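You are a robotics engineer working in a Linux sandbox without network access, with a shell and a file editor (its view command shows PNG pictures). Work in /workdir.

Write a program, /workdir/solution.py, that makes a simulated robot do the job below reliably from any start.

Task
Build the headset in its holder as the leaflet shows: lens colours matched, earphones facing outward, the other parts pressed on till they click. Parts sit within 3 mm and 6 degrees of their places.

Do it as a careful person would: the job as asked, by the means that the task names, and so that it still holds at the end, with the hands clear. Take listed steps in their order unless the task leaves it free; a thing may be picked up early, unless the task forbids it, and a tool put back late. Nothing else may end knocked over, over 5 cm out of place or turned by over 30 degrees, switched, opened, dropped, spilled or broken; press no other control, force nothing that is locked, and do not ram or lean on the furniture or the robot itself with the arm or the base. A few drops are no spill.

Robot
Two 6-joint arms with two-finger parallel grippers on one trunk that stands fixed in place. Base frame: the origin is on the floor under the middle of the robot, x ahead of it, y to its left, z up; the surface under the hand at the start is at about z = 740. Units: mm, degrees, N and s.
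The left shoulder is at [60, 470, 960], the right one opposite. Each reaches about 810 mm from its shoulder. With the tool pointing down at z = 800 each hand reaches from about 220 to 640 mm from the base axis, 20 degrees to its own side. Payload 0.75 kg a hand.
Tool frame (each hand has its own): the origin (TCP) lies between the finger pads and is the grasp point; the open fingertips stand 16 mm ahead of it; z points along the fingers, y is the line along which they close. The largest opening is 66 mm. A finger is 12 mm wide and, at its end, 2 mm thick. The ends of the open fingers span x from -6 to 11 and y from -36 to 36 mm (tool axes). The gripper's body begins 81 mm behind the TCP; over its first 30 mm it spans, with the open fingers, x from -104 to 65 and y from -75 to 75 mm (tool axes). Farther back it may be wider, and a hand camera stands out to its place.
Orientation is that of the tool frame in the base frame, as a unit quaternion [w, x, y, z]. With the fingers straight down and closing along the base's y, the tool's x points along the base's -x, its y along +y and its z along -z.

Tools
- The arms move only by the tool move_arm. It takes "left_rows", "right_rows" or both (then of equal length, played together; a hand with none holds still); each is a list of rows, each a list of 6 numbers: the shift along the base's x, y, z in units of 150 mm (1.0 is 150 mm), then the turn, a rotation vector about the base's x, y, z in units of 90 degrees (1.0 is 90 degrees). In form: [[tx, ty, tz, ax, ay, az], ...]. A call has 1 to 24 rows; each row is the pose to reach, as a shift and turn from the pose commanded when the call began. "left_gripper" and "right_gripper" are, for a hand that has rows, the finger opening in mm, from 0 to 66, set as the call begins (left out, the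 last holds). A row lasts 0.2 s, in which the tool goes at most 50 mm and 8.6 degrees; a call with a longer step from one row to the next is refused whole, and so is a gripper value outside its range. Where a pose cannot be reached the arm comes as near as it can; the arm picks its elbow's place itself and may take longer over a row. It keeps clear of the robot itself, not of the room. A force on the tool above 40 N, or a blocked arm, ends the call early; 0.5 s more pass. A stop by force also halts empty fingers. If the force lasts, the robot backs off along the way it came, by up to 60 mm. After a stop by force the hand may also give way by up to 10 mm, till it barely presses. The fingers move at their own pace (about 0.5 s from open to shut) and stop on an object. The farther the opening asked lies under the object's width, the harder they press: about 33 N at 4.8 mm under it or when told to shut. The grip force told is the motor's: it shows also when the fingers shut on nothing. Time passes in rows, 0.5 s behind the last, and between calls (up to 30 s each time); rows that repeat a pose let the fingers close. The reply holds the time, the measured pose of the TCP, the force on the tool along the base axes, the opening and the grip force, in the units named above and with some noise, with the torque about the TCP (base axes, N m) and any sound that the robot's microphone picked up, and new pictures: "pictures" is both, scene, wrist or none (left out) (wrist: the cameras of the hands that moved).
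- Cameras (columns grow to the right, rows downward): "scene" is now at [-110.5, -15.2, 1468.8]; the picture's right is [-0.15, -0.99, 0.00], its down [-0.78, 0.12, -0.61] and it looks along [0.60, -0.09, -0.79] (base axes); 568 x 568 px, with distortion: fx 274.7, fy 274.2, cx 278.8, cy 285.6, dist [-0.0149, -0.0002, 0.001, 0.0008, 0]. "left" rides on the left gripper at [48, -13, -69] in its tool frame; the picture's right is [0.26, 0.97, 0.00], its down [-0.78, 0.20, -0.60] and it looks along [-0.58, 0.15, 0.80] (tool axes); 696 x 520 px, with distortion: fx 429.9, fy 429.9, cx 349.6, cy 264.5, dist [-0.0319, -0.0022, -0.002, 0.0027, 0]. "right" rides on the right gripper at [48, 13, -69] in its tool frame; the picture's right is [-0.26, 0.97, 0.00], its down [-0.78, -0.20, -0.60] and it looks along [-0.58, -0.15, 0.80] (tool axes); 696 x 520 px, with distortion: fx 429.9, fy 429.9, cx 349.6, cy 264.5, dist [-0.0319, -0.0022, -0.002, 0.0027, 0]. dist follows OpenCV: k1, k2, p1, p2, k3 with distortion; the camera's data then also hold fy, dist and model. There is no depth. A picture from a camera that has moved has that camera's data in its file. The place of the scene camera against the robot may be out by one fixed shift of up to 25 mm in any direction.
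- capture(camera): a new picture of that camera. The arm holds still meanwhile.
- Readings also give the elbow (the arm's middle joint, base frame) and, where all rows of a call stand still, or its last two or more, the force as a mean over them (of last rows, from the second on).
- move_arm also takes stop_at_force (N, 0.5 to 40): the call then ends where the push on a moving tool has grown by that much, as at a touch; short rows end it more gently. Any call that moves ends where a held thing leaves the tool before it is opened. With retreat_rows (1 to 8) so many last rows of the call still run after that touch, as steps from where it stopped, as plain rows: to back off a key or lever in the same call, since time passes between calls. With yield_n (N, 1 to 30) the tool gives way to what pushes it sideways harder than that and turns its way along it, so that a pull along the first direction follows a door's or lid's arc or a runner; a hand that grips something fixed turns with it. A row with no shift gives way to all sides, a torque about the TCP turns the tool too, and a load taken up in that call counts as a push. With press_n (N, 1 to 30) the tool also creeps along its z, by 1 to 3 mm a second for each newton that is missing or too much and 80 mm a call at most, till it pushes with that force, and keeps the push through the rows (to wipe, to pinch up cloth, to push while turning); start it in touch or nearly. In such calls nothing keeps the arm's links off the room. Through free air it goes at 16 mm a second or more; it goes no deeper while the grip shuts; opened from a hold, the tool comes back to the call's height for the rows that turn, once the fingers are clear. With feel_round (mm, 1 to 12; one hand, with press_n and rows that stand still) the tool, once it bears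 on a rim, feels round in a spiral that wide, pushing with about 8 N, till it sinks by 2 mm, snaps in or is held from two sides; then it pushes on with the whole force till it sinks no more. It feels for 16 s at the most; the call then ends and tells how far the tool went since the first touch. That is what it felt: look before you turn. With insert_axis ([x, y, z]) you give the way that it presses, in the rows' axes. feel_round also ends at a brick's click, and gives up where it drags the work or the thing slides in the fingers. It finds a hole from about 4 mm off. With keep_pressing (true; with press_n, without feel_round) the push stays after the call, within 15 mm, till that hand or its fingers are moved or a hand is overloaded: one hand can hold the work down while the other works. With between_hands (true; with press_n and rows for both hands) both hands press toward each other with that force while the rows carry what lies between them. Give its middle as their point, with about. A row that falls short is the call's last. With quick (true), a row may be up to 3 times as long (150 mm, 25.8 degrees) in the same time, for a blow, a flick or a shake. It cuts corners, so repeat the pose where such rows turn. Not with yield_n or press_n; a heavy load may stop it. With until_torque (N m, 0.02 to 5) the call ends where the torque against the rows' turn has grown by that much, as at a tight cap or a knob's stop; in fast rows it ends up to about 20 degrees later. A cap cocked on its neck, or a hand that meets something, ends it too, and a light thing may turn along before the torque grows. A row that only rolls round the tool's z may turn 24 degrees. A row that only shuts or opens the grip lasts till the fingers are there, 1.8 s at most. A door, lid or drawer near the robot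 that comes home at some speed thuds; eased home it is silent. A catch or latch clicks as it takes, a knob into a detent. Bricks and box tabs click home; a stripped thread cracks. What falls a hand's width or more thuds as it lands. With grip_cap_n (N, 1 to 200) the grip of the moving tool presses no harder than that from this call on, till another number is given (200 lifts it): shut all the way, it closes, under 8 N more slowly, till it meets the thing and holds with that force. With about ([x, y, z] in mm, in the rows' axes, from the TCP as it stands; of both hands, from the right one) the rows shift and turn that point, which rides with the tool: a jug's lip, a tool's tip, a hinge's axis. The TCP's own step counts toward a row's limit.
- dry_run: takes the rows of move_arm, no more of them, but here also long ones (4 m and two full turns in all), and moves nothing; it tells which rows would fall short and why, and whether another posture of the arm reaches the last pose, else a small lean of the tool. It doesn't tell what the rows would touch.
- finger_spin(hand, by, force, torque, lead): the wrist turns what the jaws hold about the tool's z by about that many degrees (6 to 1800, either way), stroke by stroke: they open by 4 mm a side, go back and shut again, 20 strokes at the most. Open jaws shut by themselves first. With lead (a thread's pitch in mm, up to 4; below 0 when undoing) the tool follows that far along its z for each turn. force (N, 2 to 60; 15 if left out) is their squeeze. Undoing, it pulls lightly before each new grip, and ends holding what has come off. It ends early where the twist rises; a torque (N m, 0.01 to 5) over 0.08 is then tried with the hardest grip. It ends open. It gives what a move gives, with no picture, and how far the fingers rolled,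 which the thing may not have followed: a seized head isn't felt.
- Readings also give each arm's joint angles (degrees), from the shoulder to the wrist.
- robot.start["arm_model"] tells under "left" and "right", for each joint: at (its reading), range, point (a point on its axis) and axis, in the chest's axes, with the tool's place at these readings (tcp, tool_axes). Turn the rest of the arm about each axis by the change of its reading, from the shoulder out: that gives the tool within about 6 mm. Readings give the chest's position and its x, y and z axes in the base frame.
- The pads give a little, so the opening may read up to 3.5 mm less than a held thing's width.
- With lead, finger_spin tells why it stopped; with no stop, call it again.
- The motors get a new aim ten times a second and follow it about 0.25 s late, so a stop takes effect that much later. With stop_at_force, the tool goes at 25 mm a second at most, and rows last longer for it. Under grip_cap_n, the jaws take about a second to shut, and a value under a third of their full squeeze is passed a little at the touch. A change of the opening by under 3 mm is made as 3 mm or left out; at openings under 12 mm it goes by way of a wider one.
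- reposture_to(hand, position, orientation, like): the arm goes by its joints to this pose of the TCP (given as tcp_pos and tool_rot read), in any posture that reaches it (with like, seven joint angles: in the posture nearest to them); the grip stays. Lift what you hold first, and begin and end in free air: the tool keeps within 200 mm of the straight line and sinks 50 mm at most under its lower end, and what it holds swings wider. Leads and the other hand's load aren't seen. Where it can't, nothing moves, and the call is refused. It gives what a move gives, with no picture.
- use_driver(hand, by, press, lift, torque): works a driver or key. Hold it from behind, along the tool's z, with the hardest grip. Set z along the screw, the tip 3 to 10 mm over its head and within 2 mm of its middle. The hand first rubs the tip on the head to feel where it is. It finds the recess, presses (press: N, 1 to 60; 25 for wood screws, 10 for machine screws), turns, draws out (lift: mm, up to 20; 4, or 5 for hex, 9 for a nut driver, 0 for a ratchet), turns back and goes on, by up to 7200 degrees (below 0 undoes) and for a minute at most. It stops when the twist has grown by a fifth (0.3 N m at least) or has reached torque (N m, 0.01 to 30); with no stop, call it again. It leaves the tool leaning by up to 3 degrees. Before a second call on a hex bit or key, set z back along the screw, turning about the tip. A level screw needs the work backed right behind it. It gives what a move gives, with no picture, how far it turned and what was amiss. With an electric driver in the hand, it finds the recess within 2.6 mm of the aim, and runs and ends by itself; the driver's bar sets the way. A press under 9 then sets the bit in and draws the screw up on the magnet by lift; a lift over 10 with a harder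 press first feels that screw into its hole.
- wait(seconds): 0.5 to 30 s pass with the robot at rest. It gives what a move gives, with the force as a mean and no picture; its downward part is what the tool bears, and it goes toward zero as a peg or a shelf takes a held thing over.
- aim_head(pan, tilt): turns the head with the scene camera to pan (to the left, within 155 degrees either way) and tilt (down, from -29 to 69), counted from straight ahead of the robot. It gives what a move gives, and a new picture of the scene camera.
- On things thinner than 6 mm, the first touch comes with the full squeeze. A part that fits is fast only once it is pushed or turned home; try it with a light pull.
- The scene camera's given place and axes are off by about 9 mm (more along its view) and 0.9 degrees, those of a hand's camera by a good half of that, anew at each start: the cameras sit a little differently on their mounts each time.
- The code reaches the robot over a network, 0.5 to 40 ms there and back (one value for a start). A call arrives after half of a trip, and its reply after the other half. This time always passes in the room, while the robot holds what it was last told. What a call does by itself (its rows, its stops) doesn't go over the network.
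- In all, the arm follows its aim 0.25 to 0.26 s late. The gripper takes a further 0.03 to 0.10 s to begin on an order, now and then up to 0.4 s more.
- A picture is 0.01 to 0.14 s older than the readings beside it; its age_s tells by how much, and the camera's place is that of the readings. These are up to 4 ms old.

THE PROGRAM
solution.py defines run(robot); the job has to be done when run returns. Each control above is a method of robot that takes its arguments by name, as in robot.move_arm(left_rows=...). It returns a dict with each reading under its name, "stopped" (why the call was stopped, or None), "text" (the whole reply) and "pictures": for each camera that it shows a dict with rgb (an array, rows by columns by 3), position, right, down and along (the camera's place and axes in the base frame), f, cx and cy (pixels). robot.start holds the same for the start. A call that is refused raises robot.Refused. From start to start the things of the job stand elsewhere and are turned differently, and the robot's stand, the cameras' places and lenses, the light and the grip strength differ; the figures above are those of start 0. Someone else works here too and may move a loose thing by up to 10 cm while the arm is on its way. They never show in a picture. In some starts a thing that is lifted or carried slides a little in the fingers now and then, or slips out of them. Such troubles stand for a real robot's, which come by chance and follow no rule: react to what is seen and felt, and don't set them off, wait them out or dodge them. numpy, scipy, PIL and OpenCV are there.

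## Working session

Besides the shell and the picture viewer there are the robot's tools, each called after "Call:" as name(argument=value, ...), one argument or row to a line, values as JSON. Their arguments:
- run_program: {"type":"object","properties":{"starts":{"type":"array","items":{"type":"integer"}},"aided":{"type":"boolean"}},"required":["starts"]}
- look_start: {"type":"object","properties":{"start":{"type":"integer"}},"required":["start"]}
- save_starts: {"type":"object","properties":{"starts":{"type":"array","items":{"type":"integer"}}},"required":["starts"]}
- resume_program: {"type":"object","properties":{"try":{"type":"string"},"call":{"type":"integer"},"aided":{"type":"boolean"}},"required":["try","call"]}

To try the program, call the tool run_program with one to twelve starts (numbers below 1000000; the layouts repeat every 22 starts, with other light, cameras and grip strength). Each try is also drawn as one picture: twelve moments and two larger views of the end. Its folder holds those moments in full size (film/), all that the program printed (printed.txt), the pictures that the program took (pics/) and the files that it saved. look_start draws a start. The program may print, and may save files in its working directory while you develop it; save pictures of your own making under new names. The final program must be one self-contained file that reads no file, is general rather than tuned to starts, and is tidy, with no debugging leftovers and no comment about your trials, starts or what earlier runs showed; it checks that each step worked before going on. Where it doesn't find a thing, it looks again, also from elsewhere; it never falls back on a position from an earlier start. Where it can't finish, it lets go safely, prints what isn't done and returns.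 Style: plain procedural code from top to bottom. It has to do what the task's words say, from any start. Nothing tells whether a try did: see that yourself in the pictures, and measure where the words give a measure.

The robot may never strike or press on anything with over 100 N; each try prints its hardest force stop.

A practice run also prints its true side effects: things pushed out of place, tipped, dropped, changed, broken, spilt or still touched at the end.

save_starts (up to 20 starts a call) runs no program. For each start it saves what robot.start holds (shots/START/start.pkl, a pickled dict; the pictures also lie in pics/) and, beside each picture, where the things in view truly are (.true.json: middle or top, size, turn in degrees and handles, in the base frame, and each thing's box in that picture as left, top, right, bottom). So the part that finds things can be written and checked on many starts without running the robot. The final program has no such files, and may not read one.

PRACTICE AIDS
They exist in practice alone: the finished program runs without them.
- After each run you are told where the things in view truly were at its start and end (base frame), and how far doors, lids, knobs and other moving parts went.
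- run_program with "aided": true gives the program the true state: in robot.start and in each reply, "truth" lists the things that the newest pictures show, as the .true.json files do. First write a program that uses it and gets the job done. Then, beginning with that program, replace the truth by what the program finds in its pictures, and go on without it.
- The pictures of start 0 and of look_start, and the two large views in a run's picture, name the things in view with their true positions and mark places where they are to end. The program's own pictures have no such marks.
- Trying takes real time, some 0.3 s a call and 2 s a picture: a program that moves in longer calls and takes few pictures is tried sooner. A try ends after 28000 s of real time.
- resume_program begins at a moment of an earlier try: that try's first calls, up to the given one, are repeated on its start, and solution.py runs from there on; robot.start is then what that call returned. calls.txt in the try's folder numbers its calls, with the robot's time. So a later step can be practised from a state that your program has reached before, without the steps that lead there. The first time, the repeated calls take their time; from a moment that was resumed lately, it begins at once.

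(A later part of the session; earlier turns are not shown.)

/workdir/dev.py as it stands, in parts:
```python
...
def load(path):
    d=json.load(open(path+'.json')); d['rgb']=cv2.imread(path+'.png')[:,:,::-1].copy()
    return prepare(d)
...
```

```bash
cd /workdir && cat fit_parts.py && cat arm_fit.py && cat stiff.py && cat lay.py
```

```text
from pm import *
import arm_fit2 as A2
from scipy.optimize import least_squares
PBf,bposes=pickle.load(open('body.pkl','rb'))
def armfit(start,h):
    d=[x for x in A2.D if x['h']==h and x['start']==start]
    for x in d: x['G']=np.zeros(6); x['qq']=x['q']; x['err']=np.zeros(6)
    def un(v):
        p={k:np.zeros(n) for k,n in A2.SZ.items()}; p['off'],p['base'],p['mount']=v.reshape(3,6); return p
    s=least_squares(lambda v:np.r_[(np.array([between(A2.model(h,x,un(v)),x['C']) for x in d])/[.5,.5,.5,.1,.1,.1]).ravel(),v/np.r_[[2]*6,3,3,3,1,1,1,1.5,1.5,1.5,.3,.3,.3]],np.zeros(18))
    print(start,h,s.x.reshape(3,6).round(2).tolist())
    return lambda w:A2.model(h,dict(qq=np.delete(w['r'][h+'_joint angles'],2),G=np.zeros(6),err=np.zeros(6),M=w['M']),un(s.x))
def barrel(P,c=ORANGE): return [(BLACK,drum((P['b_r'],0),(P['b_r'],P['b_sh']))),(c,drum((P['b_r']+.1,P['b_c0']),(P['b_r']+.1,P['b_c1']))),((50,48,47),drum((P['b_n'],P['b_sh']),(P['b_n'],P['b_h']))),((22,28,48),drum((P['b_l'],P['b_h']-1),(P['b_l'],P['b_h']+.1)))]
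def barrelb(P): return barrel(P,BLUE)
def ring(P,c=ORANGE): return [(c,drum((P['r_o'],0),(P['r_o'],P['r_h'])),drum((P['r_i'],0),(P['r_i'],P['r_h'])))]
def ringb(P): return ring(P,BLUE)
def dial(P): return [(GREY,drum((P['d_r'],0),(P['d_r'],P['d_h']-P['d_b']),(P['d_r']-P['d_b'],P['d_h'])))]
def nose(P): return [(GREY,slab(P['n_x'],P['n_y'],0,P['n_z'])),(GREY,np.vstack([slab(P['n_x'],P['n_y'],P['n_z'],P['n_z']+.1)[::2],slab(P['n_tx'],P['n_ty'],P['n_h']-.1,P['n_h'])[1::2]]))]
def ear(P):
    return [(BLACK,slab(P['e_sx'],P['e_sy'],0,P['e_h']),slab(P['e_ix'],P['e_iy'],0,P['e_h'])),
      (BLACK,rounded(P['e_pz'],P['e_py'],P['e_pr'],(0,P['e_sx']),(0,P['e_px']-2),(2,P['e_px']))[:,::-1]+[0,0,P['e_pc']]),
      ((170,145,95),drum((P['e_dr'],P['e_px']-1),(P['e_dr'],P['e_dx']))[:,::-1]+[0,0,P['e_pc']])]
def cushion(P):
    X,Y,t,g,H,b=P['c_x'],P['c_y'],P['c_t'],P['c_g'],P['c_h'],P['c_b']
    def wall(x0,x1,y0,y1): return ((50,48,47),np.vstack([box(x0,x1,y0,y1,0,H-b),box(x0+b,x1-b,y0+b,y1-b,H-1,H)[1::2]]))
    return [wall(-X,X,Y-t,Y),wall(-X,-X+t,-Y,Y),wall(X-t,X,-Y,Y),wall(-X,-g,-Y,-Y+t),wall(g,X,-Y,-Y+t)]
def band(P):
    s=[]
    for g in (-1,1):
        s.append((WHITE,slab(P['a_sx'],P['a_sy'],0,P['a_sz'],x=g*P['a_c']),slab(3.5,12.5,0,P['a_sz']-4,x=g*P['a_c'])))
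    def arc(a,b,y,angles): return np.array([(a*np.cos(t),s*y,P['a_z0']+b*np.sin(t)) for t in np.radians(angles) for s in (-1,1)])
    an=np.linspace(0,180,25)
    s.append((WHITE,arc(P['a_ao'],P['a_bo'],P['a_y'],an),arc(P['a_ai'],P['a_bi'],P['a_y'],an)))
    an=np.linspace(P['a_p0'],180-P['a_p0'],9)
    for k in range(8): s.append(((58,56,56),np.vstack([arc(P['a_ai'],P['a_bi'],P['a_py'],an[k:k+2]),arc(P['a_pa'],P['a_pb'],P['a_py'],an[k:k+2])])))
    s.append((WHITE,rounded(P['a_hx'],P['a_hy'],P['a_hr'],(2,P['a_h0']),(0,P['a_h0']+2),(0,P['a_h1']-2),(2,P['a_h1']))))
    s.append((GREY,drum((P['a_pr'],P['a_h1']),(P['a_pr'],P['a_top']),sides=12)))
    return s
PP=dict(b_r=21,b_sh=20,b_c0=5,b_c1=14,b_n=18.5,b_h=26,b_l=14.5,r_o=23,r_i=19.3,r_h=10,d_r=16.5,d_h=14,d_b=1,n_x=11,n_y=7,n_z=12,n_tx=5,n_ty=6,n_h=24,
 e_sx=5.5,e_sy=14.5,e_ix=3.5,e_iy=12.5,e_h=36,e_pz=16.5,e_py=17,e_pr=6,e_px=17.5,e_pc=18,e_dr=11.5,e_dx=18.3,c_x=74,c_y=46,c_t=12,c_g=20,c_h=38,c_b=2,
 a_sx=6,a_sy=15,a_sz=20,a_c=87,a_z0=20,a_ao=91,a_bo=46,a_ai=84,a_bi=39,a_y=15,a_p0=25,a_py=16,a_pa=78,a_pb=33,a_hx=38,a_hy=23,a_hr=4,a_h0=60,a_h1=78,a_pr=4,a_top=86)
def lying(c,yaw,tilt,off): return pose(c)@turn('z',yaw)@turn('x',tilt)@pose(-np.array(off,float))
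if __name__=='__main__':
    P=dict(PP); poses={};pri={};views=[]
    OBJ={0:[(barrel,(330,-45,740),0,0,(0,0,0)),(ring,(238,-53,740),0,0,(0,0,0)),(dial,(523,-277,740),0,0,(0,0,0)),(nose,(361,-223,747),111,90,(0,0,12)),(ear,(314,-343,740),162,0,(6.3,0,0)),(ear,(572,-159,740),63,0,(6.3,0,0)),(cushion,(372,78,740),-161,0,(0,0,0)),(band,(545,-463,761),-12,83,(0,0,43))],
         5:[(barrel,(347,32,740),0,0,(0,0,0)),(barrelb,(370,371,740),0,0,(0,0,0)),(ring,(381,109,740),0,0,(0,0,0)),(ringb,(291,147,740),0,0,(0,0,0)),(dial,(300,-193,740),0,0,(0,0,0)),(nose,(307,-122,747),-11,90,(0,0,12)),(ear,(375,-43,740),154,0,(6.3,0,0)),(ear,(367,-173,740),-44,0,(6.3,0,0)),(cushion,(416,259,740),169,0,(0,0,0)),(band,(567,-194,761),-92,83,(0,0,43))]}
    fb=lambda _:body(PBf); fh=lambda _:holder(PBf); fs=lambda _:strap(PBf)
    for run,start,B in (('005_start0',0,(447,-115,740)),('006_start5',5,(497,35,740))):
        cam={h:armfit(start,h) for h in (('left','right') if start else ('right',))}
        items=[(fb,None,bposes['b',start],1),(fh,None,pose(B),1),(fs,None,bposes['s1',start],0),(fs,None,bposes['s2',start],0)]
        for i,(fn,c,yaw,tilt,off) in enumerate(OBJ[start]):
            k=('o',start,i); poses[k]=lying(c,yaw,tilt,off); pri[k]=(poses[k].copy(),[1,1,1,1,1,1] if fn is band else [1,1,.05,.05,.05,1]); items.append((fn,k,np.eye(4),1))
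        V=runviews(run,start)
        for n,w in enumerate(V[:-3] if start==0 else V[4:8:3]+V[11::4]):
            w['items']=items; w['n']=(start,n)
            if w['cam'] in bposes: poses[w['cam']]=bposes[w['cam']]; pri[w['cam']]=(poses[w['cam']].copy(),[.5,.5,.5,.1,.1,.1])
            else:
                poses[w['cam']]=cam[w['h']](w); pri[w['cam']]=(poses[w['cam']].copy(),[3,3,2,.4,.4,.4])
                coarse(w,[(shape(*it[0](P)),poses[it[1]]) for it in items[4:]],poses,25)
            views.append(w)
    bundle(views,poses,pri,P,{'b_r':.01},iters=((12,5),(8,3)))
    free={k:1.5 for k in P}
    for k in ('b_r','r_o','n_x','n_y','c_x','c_y','e_h','a_hy','a_c','a_top','e_py'): free[k]=.15
    bundle(views,poses,pri,P,free,iters=((10,3),(8,2),(5,1.5),(5,1),(4,.8)))
    pickle.dump((P,poses),open('parts.pkl','wb'))
    for k in poses:
        if k[0]=='o' and k[2] in (7,9): print(k,between(pri[k][0],poses[k]))
    G=lambda n:[w for w in views if w['n']==n][0]
    ims=[draw(w['view'],w['edges'],1,w['trust']) for w in (G((0,15)),G((0,17)),G((0,8)),G((5,0)))]
    tile(ims,2,'v/a.png')
    tile([draw(w['view'],w['edges'],2,w['trust'],crop=((348,260),170)) for w in [G((0,n)) for n in (18,19,20,21,22,24,27,32)]],4,'v/b.png')
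from dev import *
from plot import scatter
from lib0 import fk,ik,SH,SG,rz,ry,L1,L2,L3,OFF
def frames(h,q):
    s=SG[h]; A=rz(s*q[0]); U=A@ry(q[1]+OFF); e=SH[h]+U@[0,0,L1]; F=A@ry(q[1]+q[2]); w=e+F@[0,0,L2]
    G=F@rz(s*q[3]); W=G@ry(q[4]); R=W@rz(s*q[5])
    return [SH[h],SH[h],e,w,w,w],[s*A[:,2],A[:,1],A[:,1],s*F[:,2],G[:,1],s*R[:,2]],e,w,R
def grav(h,q):
    o,a,e,w,R=frames(h,q)
    ms=[(1,.8,SH[h]+(e-SH[h])*.7),(2,.75,e+(w-e)*.55),(4,.12,w+R[:,2]*45),(5,.72,w+R@[-8,0,95])]
    return np.array([sum(np.cross(c-o[j],[0,0,-9.81*m])@a[j] for k,m,c in ms if k>=j)/1000 for j in range(6)])
if __name__=='__main__':
  D=pickle.load(open('arm1.pkl','rb')); ims=[]
  for st,h in ((5,'left'),(5,'right'),(0,'right')):
    d=[x for x in D if x['h']==h and x['start']==st]
    E=np.array([ik(h,(x['C']@inv(x['M']))[:3,3],(x['C']@inv(x['M']))[:3,:3],605.9) if ik(h,(x['C']@inv(x['M']))[:3,3],(x['C']@inv(x['M']))[:3,:3],605.9) is not None else x['q'] for x in d])-[x['q'] for x in d]
    G=np.array([grav(h,x['q']) for x in d])
    ims+=[scatter(G[:,j] if j else [x['q'][0] for x in d],E[:,j],f'{st} {h} j{j}',S=(250,240)) for j in range(6)]
  tile(ims,6,'v/a.png')
from arm_fit import *
from lib0 import qR
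from scipy.optimize import least_squares
def jac(h,q):
    o,a,e,w,R=frames(h,q); p=w+R[:,2]*L3
    return np.array([np.r_[np.cross(a[j],p-o[j])/1000,a[j]] for j in range(6)]).T
if __name__=='__main__':
  ims=[]
  L=pickle.load(open(f'runs/006_start5/log.pkl','rb'))
  for h in ('left','right'):
    d=[(pose(p,R),np.delete(r[h+'_joint angles'],2),np.r_[r[h+'_ft_force'],r[h+'_ft_torque']]) for hh,p,R,r in L if hh==h and 'short' not in r['text']]
    T=np.array([jac(h,q).T@F for _,q,F in d]); G=np.array([grav(h,q) for _,q,F in d]); Q=np.array([q for _,q,F in d])
    def err(v):
        return np.array([ik(h,C[:3,3]+v[:3],C[:3,:3]@nudged(np.eye(4),v[:6])[:3,:3],605.9) for C,_,_ in d])-Q
    def res(v): return np.r_[(err(v)+T*v[6:12]+G*v[12:18]).ravel(),v*.01]
    s=least_squares(res,np.zeros(18)); print(h,s.x.reshape(3,6),s.fun[:-18].reshape(-1,6).std(0))
    print('start rot',L[0][3][h+'_tool_rot'], 'as tool-frame turn to DOWN',between(np.eye(4),pose(rot=qR(L[0][3][h+'_tool_rot']).T@np.diag([-1,1,-1.]))))
    E=err(s.x)
    ims+=[scatter(T[:,j],E[:,j]+G[:,j]*s.x[12+j],f'{h} j{j}',S=(250,240)) for j in range(6)]
  tile(ims,6,'v/a.png')
import json,pickle,sys
for s in range(int(sys.argv[1]),int(sys.argv[2])):
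    T={}
    for c in ['scene','left','right']:
        for t in json.load(open(f'shots/{s}/pics/000_{c}.true.json'))['things']:
            T[(t['name'],tuple(t['centre']))]=t
    d=pickle.load(open(f'shots/{s}/start.pkl','rb'))
    print('==',s,d['left_tcp_pos'],d['right_tcp_pos'],d['head pan, tilt'],d['chest position'],d['pictures']['scene']['position'])
    print('; '.join(f"{k[0].replace('lens ','').replace('headset ','').replace('strap ','').replace('face ','')} {[int(x) for x in k[1]]} y{t['yaw']:.0f} t{t['tilt']}" for k,t in sorted(T.items())))
```

```bash
cd /workdir && python3 lay.py 0 22 | cut -c1-900; cat runs/006_start5/calls.txt | head -20; python3 - <<'E'
import pickle
d=pickle.load(open('shots/3/start.pkl','rb'))
for k,v in d.items():
    if k not in('pictures',): print(k,str(v)[:600])
print({k:(v if k!='rgb' else v.shape) for k,v in d['pictures']['scene'].items()})
E
```

```text
== 0 [346.5, 63.6, 969.5] [413.1, -327.3, 1047.1] [-8.9, 52.5] [0.1, 0.1, 959.9] [-110.5  -15.2 1468.8]
blue barrel [518, 152, 753] y31 t0; blue ring [381, 231, 745] y-108 t0; earphone [314, -343, 758] y162 t0; earphone [572, -159, 758] y63 t0; cushion [372, 78, 759] y-161 t0; head band [545, -463, 761] y-12 t83; body [447, -115, 777] y-90 t0; leaflet [757, -48, 873] y-97 t0; nose guard [361, -223, 747] y111 t90; orange barrel [330, -45, 753] y179 t0; orange ring [238, -53, 745] y-36 t0; arm [367, -293, 808] y0 t0; arm [427, -293, 808] y0 t0; dial [523, -277, 747] y-167 t0
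== 1 [341.4, 242.7, 1083.4] [334.5, -109.6, 1016.3] [1.4, 47.0] [0.2, 0.0, 960.1] [-101.6    2.6 1478.5]
blue barrel [368, 400, 753] y-13 t0; blue ring [698, 312, 745] y62 t0; earphone [342, 148, 758] y103 t0; earphone [364, -168, 758] y169 t0; cushion [505, 315, 759] y23 t0; head band [608, -265, 761] y-107 t83; body [547, 85, 777] y-90 t0; nose guard [649, 144, 747] y149 t90; orange barrel [348, 210, 753] y101 t0; orange ring [414, 70, 745] y-116 t0; arm [467, -93, 808] y0 t0; arm [527, -93, 808] y0 t0; dial [380, -72, 747] y125 t0
== 2 [289.1, 2.6, 1035.8] [402.2, -334.3, 1068.3] [-10.6, 46.4] [-0.0, 0.0, 960.2] [-102.6  -19.6 1479.6]
blue barrel [364, -5, 753] y-45 t0; blue ring [381, -135, 745] y-68 t0; earphone [337, -417, 758] y-110 t0; earphone [448, -373, 758] y10 t0; cushion [595, 156, 759] y32 t0; head band [534, -424, 761] y98 t83; body [497, -115, 777] y-90 t0; leaflet [765, -249, 873] y-74 t0; nose guard [394, -74, 747] y-19 t90; orange barrel [290, 25, 753] y-110 t0; orange ring [293, -44, 745] y-86 t0; arm [417, -293, 808] y0 t0; arm [477, -293, 808] y0 t0; dial [311, -270, 747] y61 t0
== 3 [351.8, 19.1, 968.0] [364.2, -341.7, 1017.5] [-13.1, 58.8] [0.1, -0.1, 960.1] [-121.7  -19.8 1458.6]
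blue barrel [309, 89, 753] y43 t0; blue ring [615, -41, 745] y24 t0; earphone [323, -118, 758] y77 t0; earphone [616, -142, 758] y-154 t0; cushion [510, 209, 759] y160 t0; head band [631, -355, 761] y44 t83; body [497, -65, 777] y-90 t0; nose guard [632, -208, 747] y-161 t90; orange barrel [533, 84, 753] y12 t0; orange ring [331, -295, 745] y78 t0; short divider [557, -630, 766] y-90 t0; short divider [597, -630, 766] y-90 t0; arm [417, -243, 808] y0 t0; arm [477, -243, 808] y0 t0; dial [362, -188, 747] y95 t0
== 4 [356.7, 217.2, 1021.3] [322.6, -143.5, 1035.0] [-0.5, 51.2] [-0.1, 0.2, 960.0] [-1.075e+02 -9.000e-01  1.471e+03]
blue barrel [500, 329, 753] y164 t0; blue ring [396, -156, 745] y179 t0; earphone [459, -203, 758] y-137 t0; earphone [479, 60, 758] y92 t0; cushion [624, 271, 759] y-114 t0; head band [740, -205, 761] y124 t83; body [597, 35, 777] y-90 t0; nose guard [575, -241, 747] y4 t90; orange barrel [406, 184, 753] y154 t0; orange ring [398, 107, 745] y-27 t0; arm [517, -143, 808] y0 t0; arm [577, -143, 808] y0 t0; dial [622, -100, 747] y129 t0
== 5 [309.1, 173.3, 1061.7] [345.1, -69.6, 1028.5] [1.9, 48.3] [0.0, -0.2, 960.0] [-103.5    3.4 1476.2]
blue barrel [370, 371, 753] y-30 t0; blue ring [291, 147, 745] y145 t0; earphone [367, -173, 758] y-44 t0; earphone [375, -43, 758] y154 t0; cushion [416, 259, 759] y169 t0; head band [567, -194, 761] y-92 t83; body [497, 35, 777] y-90 t0; nose guard [307, -122, 747] y-11 t90; orange barrel [347, 32, 753] y-158 t0; orange ring [381, 109, 745] y-156 t0; arm [417, -143, 808] y0 t0; arm [477, -143, 808] y0 t0; dial [300, -193, 747] y-138 t0
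== 6 [344.7, 236.8, 1087.9] [344.5, -69.9, 995.0] [0.2, 48.9] [-0.1, 0.1, 959.9] [-1.0420e+02  4.0000e-01  1.4751e+03]
blue barrel [435, 361, 753] y45 t0; blue ring [413, 83, 745] y-162 t0; earphone [378, -83, 758] y-7 t0; earphone [396, -14, 758] y17 t0; cushion [570, 281, 759] y-60 t0; head band [577, -282, 761] y37 t83; body [547, 35, 777] y-90 t0; nose guard [438, 194, 747] y-6 t90; orange barrel [352, 289, 753] y-88 t0; orange ring [374, 201, 745] y158 t0; arm [467, -143, 808] y0 t0; arm [527, -143, 808] y0 t0; dial [628, -113, 747] y-55 t0
== 7 [330.6, 257.1, 1027.7] [286.0, -29.7, 1044.1] [1.9, 56.4] [0.0, -0.0, 960.1] [-115.5    3.1 1462.5]
blue barrel [463, 322, 753] y-82 t0; blue ring [299, 78, 745] y178 t0; earphone [487, 213, 758] y115 t0; earphone [545, -126, 758] y-57 t0; cushion [670, 261, 759] y89 t0; head band [443, -255, 761] y128 t83; body [497, 35, 777] y-90 t0; nose guard [384, 11, 747] y24 t90; orange barrel [316, 203, 753] y-82 t0; orange ring [383, 133, 745] y-100 t0; arm [417, -143, 808] y0 t0; arm [477, -143, 808] y0 t0; dial [364, -51, 747] y-88 t0
== 8 [337.3, 105.5, 1037.0] [366.6, -200.3, 1016.1] [5.1, 49.3] [0.1, 0.1, 960.1] [-105.2    9.2 1474.3]
blue barrel [350, 351, 753] y-160 t0; blue ring [371, 46, 745] y-147 t0; earphone [349, -229, 758] y-9 t0; earphone [409, -308, 758] y124 t0; cushion [493, 306, 759] y180 t0; head band [639, -187, 761] y-9 t83; body [497, 35, 777] y-90 t0; nose guard [387, -143, 749] y97 t78; orange barrel [358, 147, 753] y-57 t0; orange ring [284, -76, 745] y127 t0; arm [417, -143, 808] y0 t0; arm [477, -143, 808] y0 t0; dial [548, 192, 747] y-105 t0
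== 9 [311.4, 169.6, 1075.5] [333.4, -115.1, 1023.7] [-4.5, 55.1] [-0.1, 0.2, 960.1] [-113.7   -7.3 1464.4]
blue barrel [375, 152, 753] y-132 t0; blue ring [352, 318, 745] y-15 t0; earphone [282, -225, 758] y-76 t0; earphone [581, -110, 758] y-99 t0; cushion [515, 281, 759] y79 t0; head band [468, -287, 761] y-177 t83; body [497, 35, 777] y-90 t0; nose guard [372, -56, 747] y25 t90; orange barrel [320, 66, 753] y40 t0; orange ring [624, 100, 745] y168 t0; arm [417, -143, 808] y0 t0; arm [477, -143, 808] y0 t0; dial [305, 214, 747] y-117 t0
== 10 [339.7, 95.7, 1005.5] [308.5, -172.9, 1062.9] [-3.6, 63.0] [-0.1, -0.1, 960.0] [-127.    -5.1 1452.4]
blue barrel [396, 172, 753] y23 t0; blue ring [367, -176, 745] y99 t0; earphone [327, -302, 758] y-73 t0; earphone [458, 27, 758] y-21 t0; cushion [538, 157, 759] y169 t0; head band [660, -370, 761] y-23 t83; body [497, -115, 777] y-90 t0; nose guard [272, 119, 747] y102 t90; orange barrel [580, 46, 753] y39 t0; orange ring [338, 43, 745] y-105 t0; arm [417, -293, 808] y0 t0; arm [477, -293, 808] y0 t0; dial [474, -375, 747] y-58 t0
== 11 [342.4, 86.1, 1040.8] [324.5, -264.1, 1090.0] [-5.9, 61.1] [0.1, -0.0, 960.0] [-123.8   -8.6 1455.2]
blue barrel [413, 196, 753] y50 t0; blue ring [348, 98, 745] y-122 t0; earphone [395, -248, 758] y98 t0; earphone [517, -380, 758] y-38 t0; cushion [573, 111, 759] y59 t0; head band [662, -465, 761] y-110 t83; body [547, -115, 777] y-90 t0; nose guard [596, -279, 747] y130 t90; orange barrel [421, -167, 753] y-112 t0; orange ring [359, -79, 745] y168 t0; arm [467, -293, 808] y0 t0; arm [527, -293, 808] y0 t0; dial [435, 87, 747] y-116 t0
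== 12 [432.8, 296.5, 1026.0] [336.0, -105.4, 970.2] [-0.6, 44.1] [0.0, 0.1, 960.1] [-9.7800e+01 -1.2000e+00  1.4841e+03]
blue barrel [633, 270, 753] y58 t0; blue ring [360, 147, 745] y-83 t0; earphone [404, -26, 758] y-2 t0; earphone [513, -208, 758] y-96 t0; cushion [517, 242, 759] y90 t0; head band [639, -310, 761] y-98 t83; body [547, 35, 777] y-90 t0; nose guard [381, 68, 747] y97 t90; orange barrel [401, 290, 753] y-148 t0; orange ring [429, 150, 745] y-95 t0; arm [467, -143, 808] y0 t0; arm [527, -143, 808] y0 t0; dial [674, 140, 747] y112 t0
== 13 [337.4, 104.9, 1002.6] [310.9, -168.7, 1064.3] [-3.8, 59.0] [0.2, -0.1, 959.9] [-119.9   -5.8 1458.4]
blue barrel [437, 99, 753] y157 t0; blue ring [396, -150, 745] y97 t0; earphone [321, -53, 758] y103 t0; earphone [575, -210, 758] y-119 t0; cushion [585, 179, 759] y-87 t0; head band [597, -348, 761] y-124 t83; body [497, -65, 777] y-90 t0; nose guard [330, -159, 747] y105 t90; orange barrel [435, 210, 753] y14 t0; orange ring [331, 51, 745] y-74 t0; arm [417, -243, 808] y0 t0; arm [477, -243, 808] y0 t0; dial [294, -235, 747] y-25 t0
== 14 [339.8, 96.2, 970.2] [306.6, -176.5, 1068.2] [1.3, 48.6] [0.1, 0.1, 960.2] [-103.8    2.3 1475.6]
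blue barrel [352, 137, 753] y-22 t0; blue ring [437, -34, 745] y6 t0; earphone [451, -122, 758] y26 t0; earphone [672, -155, 758] y-164 t0; cushion [411, 276, 759] y155 t0; head band [505, -393, 761] y-165 t83; body [547, -15, 777] y-90 t0; nose guard [536, 151, 747] y6 t90; orange barrel [644, 142, 753] y146 t0; orange ring [365, 30, 745] y-166 t0; arm [467, -193, 808] y0 t0; arm [527, -193, 808] y0 t0; dial [569, 206, 747] y75 t0
== 15 [346.8, 62.2, 969.2] [345.2, -235.0, 1051.1] [-3.8, 48.3] [-0.1, 0.0, 960.2] [-103.6   -6.9 1476.2]
blue barrel [364, 45, 753] y-145 t0; blue ring [393, -116, 745] y29 t0; earphone [373, -278, 758] y0 t0; earphone [435, -28, 758] y-175 t0; cushion [612, 213, 759] y123 t0; head band [626, -270, 761] y78 t83; body [547, -15, 777] y-90 t0; nose guard [410, -192, 747] y-66 t90; orange barrel [435, 218, 753] y72 t0; orange ring [444, 52, 745] y130 t0; arm [467, -193, 808] y0 t0; arm [527, -193, 808] y0 t0; dial [659, -86, 747] y-75 t0
== 16 [267.7, 111.4, 1060.9] [328.5, -128.4, 999.9] [-1.8, 50.9] [-0.0, -0.1, 960.0] [-107.    -3.2 1471.6]
blue barrel [614, 164, 753] y38 t0; blue ring [323, 179, 745] y24 t0; earphone [373, -76, 758] y-158 t0; earphone [579, -123, 758] y-19 t0; cushion [510, 269, 759] y176 t0; head band [460, -306, 761] y29 t83; body [497, 35, 777] y-90 t0; nose guard [316, -255, 747] y-28 t90; orange barrel [308, 280, 753] y3 t0; orange ring [315, 21, 745] y11 t0; arm [417, -143, 808] y0 t0; arm [477, -143, 808] y0 t0; dial [532, 181, 747] y88 t0
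== 17 [288.4, 22.1, 1052.5] [344.8, -304.4, 1024.7] [-12.9, 54.8] [0.0, -0.0, 959.9] [-115.3  -20.9 1464.9]
blue barrel [349, 197, 753] y7 t0; blue ring [332, -256, 745] y-26 t0; earphone [329, -55, 758] y-149 t0; earphone [354, -325, 758] y-119 t0; cushion [585, 142, 759] y12 t0; head band [715, -361, 761] y160 t83; body [497, -65, 777] y-90 t0; nose guard [418, 246, 747] y-111 t90; orange barrel [399, 131, 753] y177 t0; orange ring [388, -142, 745] y2 t0; arm [417, -243, 808] y0 t0; arm [477, -243, 808] y0 t0; dial [303, 130, 747] y172 t0
== 18 [301.9, 185.3, 1087.8] [268.5, -106.8, 1069.5] [6.7, 55.5] [0.1, 0.1, 960.0] [-114.7   10.8 1463.8]
blue barrel [333, 394, 753] y-177 t0; blue ring [320, 305, 745] y-135 t0; earphone [307, 147, 758] y-99 t0; earphone [348, -22, 758] y124 t0; cushion [451, 293, 759] y119 t0; head band [572, -237, 761] y66 t83; body [497, 85, 777] y-90 t0; nose guard [625, 72, 747] y126 t90; orange barrel [577, 283, 753] y-22 t0; orange ring [297, -128, 745] y77 t0; arm [417, -93, 808] y0 t0; arm [477, -93, 808] y0 t0; dial [431, -270, 747] y-138 t0
== 19 [268.8, 108.6, 1068.1] [327.4, -131.8, 1007.8] [4.1, 55.9] [0.0, -0.1, 959.9] [-114.9    6.6 1463.2]
blue barrel [455, 297, 753] y30 t0; blue ring [607, -2, 745] y-111 t0; earphone [298, 126, 758] y131 t0; earphone [359, -139, 758] y-105 t0; cushion [496, 175, 759] y3 t0; head band [556, -333, 761] y176 t83; body [497, -15, 777] y-90 t0; nose guard [527, -219, 747] y-6 t90; orange barrel [362, 219, 753] y101 t0; orange ring [338, 32, 745] y-135 t0; arm [417, -193, 808] y0 t0; arm [477, -193, 808] y0 t0; dial [613, -113, 747] y-103 t0
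== 20 [322.4, 145.9, 1019.1] [330.4, -124.1, 1052.0] [-4.3, 47.3] [-0.0, -0.1, 960.0] [-102.3   -7.9 1478. ]
blue barrel [308, 281, 753] y120 t0; blue ring [345, 209, 745] y179 t0; earphone [410, 125, 758] y-117 t0; earphone [473, 124, 758] y22 t0; cushion [495, 257, 759] y100 t0; head band [682, -281, 761] y-73 t83; body [547, -15, 777] y-90 t0; nose guard [358, -32, 747] y-165 t90; orange barrel [641, 135, 753] y105 t0; orange ring [333, 50, 745] y103 t0; arm [467, -193, 808] y0 t0; arm [527, -193, 808] y0 t0; dial [452, -324, 747] y161 t0
== 21 [374.9, 184.8, 1018.8] [327.7, -131.1, 1011.2] [-2.7, 46.7] [0.3, -0.1, 959.9] [-101.2   -4.9 1479.2]
blue barrel [331, 202, 753] y-158 t0; blue ring [384, -113, 745] y118 t0; earphone [304, -70, 758] y139 t0; earphone [311, 116, 758] y-162 t0; cushion [478, 170, 759] y-154 t0; head band [606, -254, 761] y90 t83; body [497, -65, 777] y-90 t0; nose guard [340, 261, 747] y-175 t90; orange barrel [276, 26, 753] y-130 t0; orange ring [372, -26, 745] y-23 t0; arm [417, -243, 808] y0 t0; arm [477, -243, 808] y0 t0; dial [515, -405, 747] y135 t0
1 1.9 s move_arm
2 3.2 s move_arm
3 5.5 s move_arm
4 7.5 s move_arm
5 9.4 s move_arm
6 11.3 s move_arm
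7 12.8 s move_arm
8 16.1 s move_arm
9 18.0 s move_arm
10 20.0 s move_arm
11 21.9 s move_arm
12 24.4 s move_arm
13 28.3 s move_arm
14 30.4 s move_arm
15 31.3 s move_arm
16 34.2 s move_arm
17 35.2 s move_arm
18 40.3 s move_arm
19 41.2 s move_arm
20 44.1 s move_arm
stopped None
text clock: 0.0
left_tcp_pos: [351.8, 19.1, 968.0]
left_tool_rot: [-0.007, 0.002, 1.0, 0.011]
left_ft_force: [-0.1, 0.2, -0.7]
left_ft_torque: [-0.04, -0.01, 0.01]
left_gripper_width: 65.9
left_gripper_force: 0.1
left_joint angles: [57.1, 41.4, 0.0, 44.4, 0.0, 95.7, 56.8]
left_elbow: [192.1, 265.9, 1146.0]
right_tcp_pos: [364.2, -341.7, 1017.5]
right_tool_rot: [-0.009, -0.001, 1.0, -0.004]
right_ft_force: [-0.6, 0.0, -0.1]
right_ft_torque: [-0.04, 0.02, 0.01]
right_gripper_width: 65.9
right_gripper_force: 0.1
right_joint angles: [22.8, -4.2, 0.0, 103.1, 0.0, 82.2, 22.7]
right_elbow: [95.0, -455.0, 
clock 0.0
left_tcp_pos [351.8, 19.1, 968.0]
left_tool_rot [-0.007, 0.002, 1.0, 0.011]
left_ft_force [-0.1, 0.2, -0.7]
left_ft_torque [-0.04, -0.01, 0.01]
left_gripper_width 65.9
left_gripper_force 0.1
left_joint angles [57.1, 41.4, 0.0, 44.4, 0.0, 95.7, 56.8]
left_elbow [192.1, 265.9, 1146.0]
right_tcp_pos [364.2, -341.7, 1017.5]
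right_tool_rot [-0.009, -0.001, 1.0, -0.004]
right_ft_force [-0.6, 0.0, -0.1]
right_ft_torque [-0.04, 0.02, 0.01]
right_gripper_width 65.9
right_gripper_force 0.1
right_joint angles [22.8, -4.2, 0.0, 103.1, 0.0, 82.2, 22.7]
right_elbow [95.0, -455.0, 1264.0]
chest position [0.1, -0.1, 960.1]
chest axes [[1.0, 0.0, 0.0], [0.0, 1.0, 0.0], [0.0, 0.0, 1.0]]
head pan, tilt [-13.1, 58.8]
arm_model {'left': {'at': [57.1, 41.4, 0.0, 44.36, 0.0, 95.73, 56.8], 'range': [[-175.0, 175.0], [-104.0, 70.0], [0.0, 0.0], [2.0, 178.0], [-175.0, 175.0], [-105.0, 126.0], [-175.0, 175.0]], 'point': [[60.0, 470.0, -48.1], [60.0, 470.0, 0.0], [60.0, 470.0, 0.0], [192.0, 265.9, 185.7], [300.4, 98.5, 200.5], [354.5, 14.7, 207.8], [353.1, 17.0, 103.1]], 'axis': [[0.0, 0.0, -1.0], [0.8396, 0.5432, 0.0], [0.0, 0.0, 0.0], [0.8396, 0.5432, 0.0], [-0.5417, 0.8373, -0.074], [0.8396, 0.5432, 0.0], [0.0141, -0.0217, 0.9997]], 'slides': [False, False, False, False, False, False, False], 'tcp': [351.8, 19.1, 8.2], '
{'position': array([-121.7,  -19.8, 1458.6]), 'right': array([-0.2264, -0.974 ,  0.    ]), 'down': array([-0.8334,  0.1937, -0.5176]), 'along': array([ 0.5041, -0.1172, -0.8556]), 'f': 259.6, 'cx': 278.8, 'cy': 285.6, 'fy': 259.1, 'dist': array([-0.0149, -0.0002,  0.001 ,  0.0008,  0.    ]), 'model': 'radial', 'age_s': 0.041, 'rgb': (568, 568, 3)}
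```

View /workdir/start0/pics/000_scene.png

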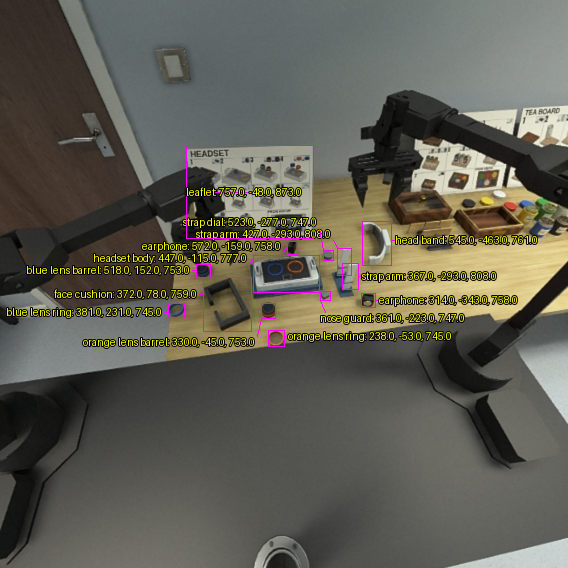

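```bash
cd /workdir && ls v; ls runs/*; cat mont.py crop.py; cat arm_fit2.py; python3 - <<'E'
import pickle
P,_=pickle.load(open('parts.pkl','rb'));print({k:round(v,2) for k,v in P.items()})
P,_=pickle.load(open('body.pkl','rb'));print({k:round(v,2) for k,v in P.items()})
P,M=pickle.load(open('finger.pkl','rb'));print({k:round(v,2) for k,v in P.items()})
E
cat fit_finger.py; cat shots/0/pics/000_scene.true.json | head -c 1500
```

```text
a.png
b.png
runs/002_start1:
pics

runs/004_start0:
calls.txt
film
film.png
log.pkl
pics
printed.txt
solution.py

runs/005_start0:
calls.txt
film
film.png
log.pkl
pics
printed.txt
solution.py

runs/006_start5:
calls.txt
film
film.png
log.pkl
pics
printed.txt
solution.py

runs/007_start5:
calls.txt
film
film.png
log.pkl
pics
printed.txt
solution.py

runs/007_start7:
calls.txt
film
film.png
log.pkl
pics
printed.txt
solution.py

runs/007_start8:
calls.txt
film
film.png
log.pkl
pics
printed.txt
solution.py
import sys,cv2,numpy as np
# mont.py out cols scale rot files...
out,cols,sc,rot=sys.argv[1],int(sys.argv[2]),float(sys.argv[3]),int(sys.argv[4])
ims=[]
for f in sys.argv[5:]:
    im=cv2.imread(f)
    if rot: im=im[::-1,::-1].copy()
    im=cv2.resize(im,None,fx=sc,fy=sc,interpolation=cv2.INTER_CUBIC if sc>1 else cv2.INTER_AREA)
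    cv2.putText(im,'/'.join(f.split('/')[-3::2])[-30:],(4,14),0,0.45,(0,255,255),1)
    ims.append(im)
H=max(i.shape[0] for i in ims);W=max(i.shape[1] for i in ims)
rows=(len(ims)+cols-1)//cols
M=np.zeros((rows*H,cols*W,3),np.uint8)
for k,i in enumerate(ims): M[k//cols*H:k//cols*H+i.shape[0],k%cols*W:k%cols*W+i.shape[1]]=i
cv2.imwrite(out,M)
import sys,cv2,numpy as np
# crop.py out cols size scale dir  file:cx:cy ...   (coordinates in the 180-rotated picture; default centre)
out,cols,S,sc,d=sys.argv[1],int(sys.argv[2]),int(sys.argv[3]),float(sys.argv[4]),sys.argv[5]
g=0.6
ims=[]
for a in sys.argv[6:]:
    a=a.split(':'); im=cv2.imread(f'{d}/{a[0]}.png')[::-1,::-1].copy()
    cx,cy=(int(a[1]),int(a[2])) if len(a)>1 else (348,260)
    im=cv2.getRectSubPix(im,(S,S),(cx,cy)); im=((im/255.)**g*255).astype(np.uint8)
    im=cv2.resize(im,None,fx=sc,fy=sc,interpolation=cv2.INTER_CUBIC)
    cv2.putText(im,a[0],(4,14),0,0.45,(0,255,255),1); ims.append(im)
H,W=ims[0].shape[:2]; rows=(len(ims)+cols-1)//cols
M=np.zeros((rows*H,cols*W,3),np.uint8)
for k,i in enumerate(ims): M[k//cols*H:k//cols*H+H,k%cols*W:k%cols*W+W]=i
cv2.imwrite(out,M)
from arm_fit import *
from scipy.optimize import least_squares
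D=pickle.load(open('arm1.pkl','rb'))
def model(h,x,p):
    q=x['qq']; G=x['G']
    dq=p['off']+p['flex']*G/[1,8,4,.5,.5,1]+p['back']*np.tanh(G/.03)*[0,0,0,1,1,0]+p['dir']*np.sign(x['err'])+p['gain']*np.radians(q)+p['sin']*np.sin(np.radians(q))+p['cos']*np.cos(np.radians(q))
    s=SG[h];q=q+dq
    A=nudged(pose(SH[h]),p['base'])@turn('z',s*q[0])@turn('y',q[1]+OFF)@pose([0,0,L1+p['len'][0]])@turn('y',q[2]-OFF)@pose([0,0,L2+p['len'][1]])@turn('z',s*q[3])@turn('y',q[4])@turn('z',s*q[5])@pose([0,0,L3])
    return A@nudged(x['M'],p['mount'])
SZ=dict(off=6,flex=6,back=6,dir=6,gain=6,sin=6,cos=6,base=6,len=2,mount=6)
if __name__=='__main__':
 for st,h in ((5,'left'),(5,'right')):
    d=[x for x in D if x['h']==h and x['start']==st]
    for x in d:
        x['G']=grav(h,x['q']); x['qq']=x['q']; x['err']=ik(h,x['cmd'][:3,3],x['cmd'][:3,:3],605)-x['q']
    print(st,h,'fk vs read',np.array([between(pose(*fk(h,x['q'])),x['T']) for x in d]).std(0))
    for use in (['off'],['off','mount'],['off','mount','flex'],['off','mount','back'],['off','mount','dir'],['off','mount','gain'],['off','mount','sin','cos'],['off','mount','base'],['off','mount','len'],['off','mount','flex','back','dir'],list(SZ)):
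        def unpack(v):
            p={k:np.zeros(n) for k,n in SZ.items()}; i=0
            for k in use: p[k]=v[i:i+SZ[k]]; i+=SZ[k]
            return p
        def res(v,raw=False):
            p=unpack(v); r=np.array([between(model(h,x,p),x['C']) for x in d])
            return r if raw else np.r_[(r/[.5,.5,.5,.15,.15,.15]).ravel(),v/3]
        s=least_squares(res,np.zeros(sum(SZ[k] for k in use)))
        print('  ',use,res(s.x,True).std(0)); 
        if len(use) in(2,5) : print('       ',{k:v for k,v in unpack(s.x).items() if k in use})
{'b_r': np.float64(20.92), 'b_sh': np.float64(19.95), 'b_c0': np.float64(7.8), 'b_c1': np.float64(17.21), 'b_n': np.float64(18.14), 'b_h': np.float64(25.3), 'b_l': np.float64(14.61), 'r_o': np.float64(23.07), 'r_i': np.float64(19.32), 'r_h': np.float64(10.1), 'd_r': np.float64(16.94), 'd_h': np.float64(13.24), 'd_b': np.float64(0.73), 'n_x': np.float64(10.82), 'n_y': np.float64(6.57), 'n_z': np.float64(11.2), 'n_tx': np.float64(5.55), 'n_ty': np.float64(6.16), 'n_h': np.float64(23.48), 'e_sx': np.float64(6.14), 'e_sy': np.float64(15.05), 'e_ix': np.float64(3.6), 'e_iy': np.float64(12.64), 'e_h': np.float64(35.44), 'e_pz': np.float64(18.17), 'e_py': np.float64(16.89), 'e_pr': np.float64(9.35), 'e_px': np.float64(17.49), 'e_pc': np.float64(17.72), 'e_dr': np.float64(11.5), 'e_dx': np.float64(18.3), 'c_x': np.float64(73.98), 'c_y': np.float64(45.95), 'c_t': np.float64(12.1), 'c_g': np.float64(22.75), 'c_h': np.float64(37.01), 'c_b': np.float64(3.95), 'a_sx': np.float64(6.28), 'a_sy': np.float64(15.11), 'a_sz': np.float64(20.73), 'a_c': np.float64(87.14), 'a_z0': np.float64(19.79), 'a_ao': np.float64(92.05), 'a_bo': np.float64(46.13), 'a_ai': np.float64(84.31), 'a_bi': np.float64(38.96), 'a_y': np.float64(14.74), 'a_p0': np.float64(30.55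), 'a_py': np.float64(19.2), 'a_pa': np.float64(76.21), 'a_pb': np.float64(29.71), 'a_hx': np.float64(38.96), 'a_hy': np.float64(22.45), 'a_hr': np.float64(2.5), 'a_h0': np.float64(57.97), 'a_h1': np.float64(77.83), 'a_pr': np.float64(4.88), 'a_top': np.float64(85.84)}
{'sx': np.float64(50.98), 'sy': np.float64(98.17), 'sr': np.float64(12.02), 'sz': np.float64(45.09), 'sb': np.float64(1.5), 'px': np.float64(45.11), 'py': np.float64(72.98), 'pr': np.float64(6.32), 'pz': np.float64(47.58), 'rx': np.float64(48.6), 'ry': np.float64(77.22), 'rxi': np.float64(46.49), 'ryi': np.float64(74.46), 'rz': np.float64(52.27), 'nx': np.float64(9.11), 'ny': np.float64(13.15), 'nxi': np.float64(7.54), 'nyi': np.float64(11.57), 'nz': np.float64(53.31), 'nc': np.float64(-34.02), 'eo': np.float64(23.89), 'ei': np.float64(21.54), 'ez': np.float64(54.35), 'ex': np.float64(3.07), 'ey': np.float64(32.05), 'kx': np.float64(15.25), 'ky': np.float64(6.3), 'kxi': np.float64(12.48), 'kyi': np.float64(3.46), 'kz': np.float64(65.08), 'kc': np.float64(87.16), 'hx': np.float64(61.96), 'hy': np.float64(108.98), 'hxi': np.float64(51.81), 'hyi': np.float64(99.11), 'hz': np.float64(22.19), 'hx0': np.float64(62.85), 'hy0': np.float64(109.91), 'hz0': np.float64(7.12), 'tx': np.float64(49.9), 'ty': np.float64(21.86), 'tz': np.float64(3.32), 'tcx': np.float64(-49.98), 'tcy': np.float64(-178.01), 'ux': np.float64(7.88), 'uy': np.float64(16.67), 'uxi': np.float64(2.61), 'uyi': np.float64(12.05), 'uz': np.float64(20.86), 'ax': np.float64(2.72), 'ay': np.float64(11.62), 'az': np.float64(127.42), 'cx': np.float64(5.8), 'cy': np.float64(14.84), 'c0': np.float64(45.97), 'c1': np.float64(48.83)}
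{'tz': np.float64(15.37), 'tx0': np.float64(-0.46), 'tx1': np.float64(9.53), 'ty0': np.float64(-0.34), 'ty1': np.float64(0.93), 'bx0': np.float64(-15.77), 'bx1': np.float64(18.42), 'by0': np.float64(3.8), 'by1': np.float64(19.4), 'kx': np.float64(18.84), 'kz': np.float64(-49.42), 'kr': np.float64(9.42), 'th': np.float64(18.65), 'cx': np.float64(8.31)}
from ba import *
from lib0 import qR
BLK=(11,11,11)
def wedge(P): return np.array([(x,y,P['tz']) for x in (P['tx0'],P['tx1']) for y in (P['ty0'],P['ty1'])]+[(x,y,-28) for x in (P['bx0'],P['bx1']) for y in (P['by0'],P['by1'])])
def inner(P,z): return P['ty0']+(P['by0']-P['ty0'])*(z-P['tz'])/(-28-P['tz'])
def base(P):
    prof=[(P['kx']+P['kr']*np.cos(t),P['kz']+P['kr']*np.sin(t)) for t in np.radians(np.arange(-30,130,15))]+[(P['bx0'],-28),(P['bx0']+(P['bx0']-P['tx0'])*22/(28+P['tz']),-50),(-18,-70),(P['cx'],-70)]
    return np.array([(x,inner(P,z)+y,z) for x,z in prof for y in (0,P['th'])])
fp=lambda P:[(BLK,wedge(P)),(BLK,base(P))]
fm=lambda P:[(BLK,wedge(P)*[1,-1,1]),(BLK,base(P)*[1,-1,1])]
P=dict(tz=17,tx0=-3,tx1=7,ty0=-0.75,ty1=1.1,bx0=-16,bx1=16,by0=3,by1=22,kx=18,kz=-42,kr=8,th=21,cx=18)
views=[];poses={};pri={}
def add(r,h,key):
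    v=prepare(r['pictures'][h]); M=inv(pose(r[h+'_tcp_pos'],qR(r[h+'_tool_rot'])))@v['told']
    v['ycc']=v['ycc']; w=r[h+'_gripper_width']/2
    if key not in poses: poses[key]=M; pri[key]=(M.copy(),[3,3,3,.4,.4,.4])
    views.append(dict(view=v,cam=key,items=[(fp,None,pose([0,w,0]),1),(fm,None,pose([0,-w,0]),1)],h=h))
L=pickle.load(open('runs/006_start5/log.pkl','rb'))
for h,p,R,r in L[3:13]:
    if r.get('pictures'): add(r,h,(5,h)); views[-1]['w']=5
for s in range(40):
    r=pickle.load(open(f'shots/{s}/start.pkl','rb'))
    for h in ('left','right'): add(r,h,(s,h))
bundle(views,poses,pri,P,{k:.1 for k in P},iters=((50,25),(40,16),(30,10),(25,8)),spacing=14)
bundle(views,poses,pri,P,{k:5 for k in P},iters=((30,10),(20,6),(12,3),(8,2),(5,1.5),(5,1.5),(4,1)),spacing=14)
D=np.array([between(pri[k][0],poses[k]) for k in pri]); print(D.mean(0),D.std(0),np.abs(D).max(0))
print(np.array([pri[k][0][:3,3] for k in pri if k[1]=='left']).std(0))
tile([draw(w['view'],w['edges'],1,w['trust']) for w in [views[i] for i in (1,3,6,7)]],2,'v/a.png')
pickle.dump((P,{k:poses[k] for k in pri}),open('finger.pkl','wb'))
{"time_s": 0.0, "things": [{"name": "earphone", "centre": [572.0, -159.0, 758.0], "size": [24.0, 34.0, 36.0], "yaw": 63.0, "tilt": 0, "foot_top_z": [740.0, 776.0], "box": [287, 241, 297, 254]}, {"name": "earphone", "centre": [314.0, -343.0, 758.0], "size": [24.0, 34.0, 36.0], "yaw": 162.0, "tilt": 0, "foot_top_z": [740.0, 776.0], "box": [361, 293, 375, 307]}, {"name": "nose guard", "centre": [361.0, -223.0, 747.0], "size": [22.0, 14.0, 24.0], "yaw": 111.0, "tilt": 90, "foot_top_z": [740.0, 754.0], "box": [320, 291, 330, 300]}, {"name": "blue lens barrel", "centre": [518.0, 152.0, 753.0], "size": [42.0, 42.0, 26.0], "yaw": 31.0, "tilt": 0, "foot_top_z": [740.0, 766.0], "box":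 [196, 264, 210, 277]}, {"name": "orange lens barrel", "centre": [330.0, -45.0, 753.0], "size": [42.0, 42.0, 26.0], "yaw": 179.0, "tilt": 0, "foot_top_z": [740.0, 766.0], "box": [261, 303, 275, 318]}, {"name": "blue lens ring", "centre": [381.0, 231.0, 745.0], "size": [46.0, 46.0, 11.0], "yaw": -108.0, "tilt": 0, "foot_top_z": [740.0, 751.0], "box": [168, 303, 184, 317]}, {"name": "orange lens ring", "centre": [238.0, -53.0, 745.0], "size": [46.0, 46.0, 11.0], "yaw": -36.0, "tilt": 0, "foot_top_z": [740.0, 751.0], "box": [268, 330, 284, 346]}, {"name": "face cushion", "centre": [372.0, 78.0, 759.0], "size": [148.0, 92.0, 38.0], "yaw": -161.0, "tilt": 0, "foot_top_z": [740.0, 778.0], "box": [203, 277, 251, 331]}, {"name": "strap arm", "centre": [367.0, -293.0, 808.0], "size": [12.0, 30.0, 128.0], "yaw": 0.0
```

```bash
cd /workdir && ls runs/005_start0/pics | head -80 | tr '\n' ' '; ls runs/004_start0/pics | tr '\n' ' '; python3 mont.py v/a.png 3 0.75 1 $(ls runs/005_start0/pics/*right.png | sed -n '2p;6p;10p;15p;17p;20p')
```

```text
000_left.json 000_left.png 000_right.json 000_right.png 000_scene.json 000_scene.png 002_right.json 002_right.png 003_right.json 003_right.png 005_right.json 005_right.png 006_right.json 006_right.png 007_right.json 007_right.png 008_right.json 008_right.png 010_right.json 010_right.png 011_right.json 011_right.png 012_right.json 012_right.png 014_right.json 014_right.png 015_right.json 015_right.png 019_right.json 019_right.png 021_right.json 021_right.png 023_right.json 023_right.png 024_right.json 024_right.png 028_right.json 028_right.png 032_right.json 032_right.png 036_right.json 036_right.png 041_right.json 041_right.png 045_right.json 045_right.png 048_right.json 048_right.png 053_right.json 053_right.png 058_right.json 058_right.png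 062_right.json 062_right.png 065_right.json 065_right.png 069_right.json 069_right.png 075_right.json 075_right.png 079_right.json 079_right.png 082_right.json 082_right.png 086_right.json 086_right.png 091_right.json 091_right.png 095_right.json 095_right.png 098_right.json 098_right.png 102_right.json 102_right.png 107_right.json 107_right.png 110_right.json 110_right.png 114_right.json 114_right.png 000_left.json 000_left.png 000_right.json 000_right.png 000_scene.json 000_scene.png 002_left.json 002_left.png 003_left.json 003_left.png 005_left.json 005_left.png 006_left.json 006_left.png 007_left.json 007_left.png 008_left.json 008_left.png 010_left.json 010_left.png 012_scene.json 012_scene.png 
```

View /workdir/v/a.png

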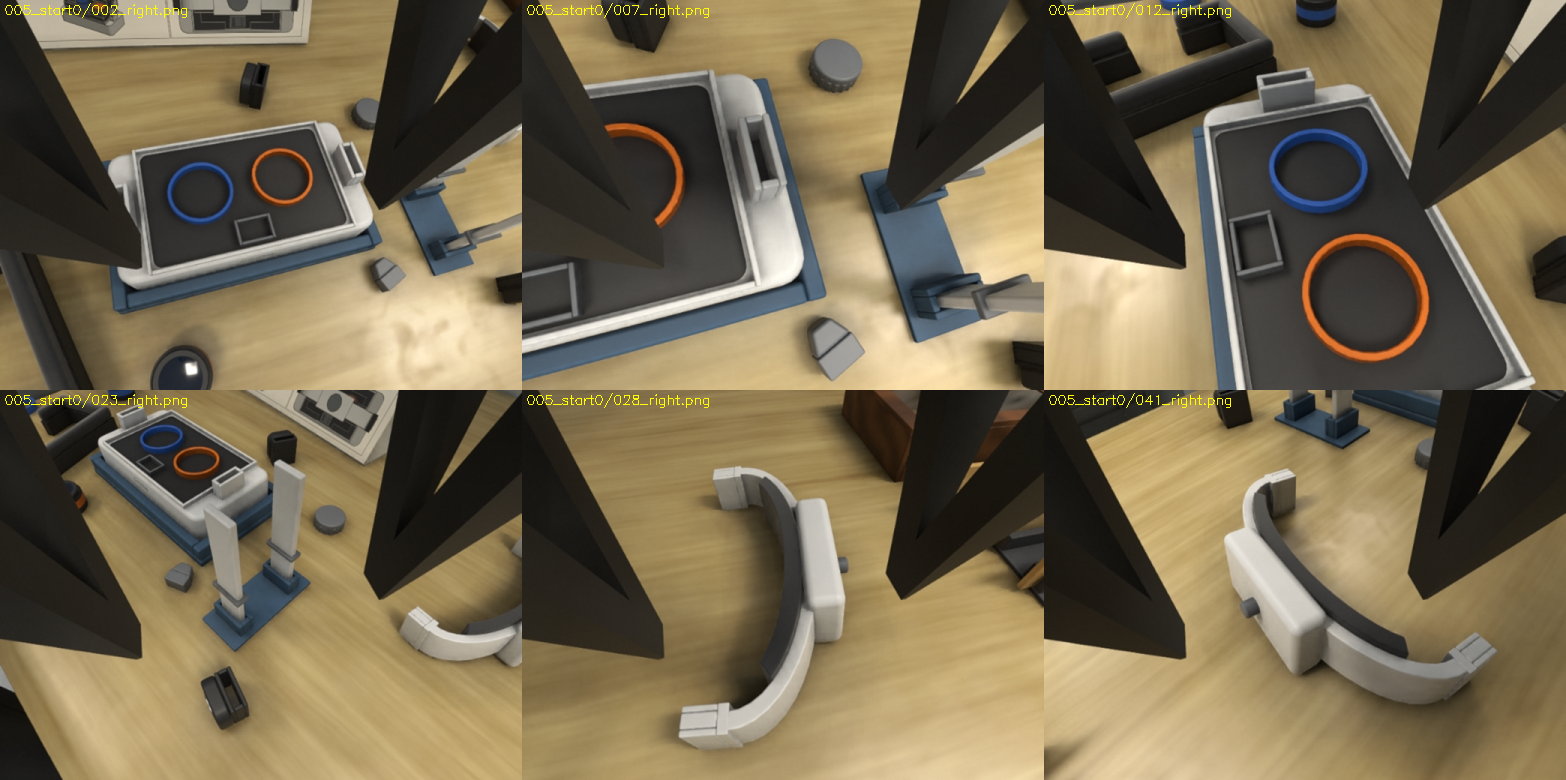

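```bash
cd /workdir && python3 mont.py v/a.png 2 1.2 1 runs/004_start0/pics/002_left.png runs/004_start0/pics/005_left.png runs/004_start0/pics/007_left.png runs/004_start0/pics/008_left.png
```

```text
(no output)
```

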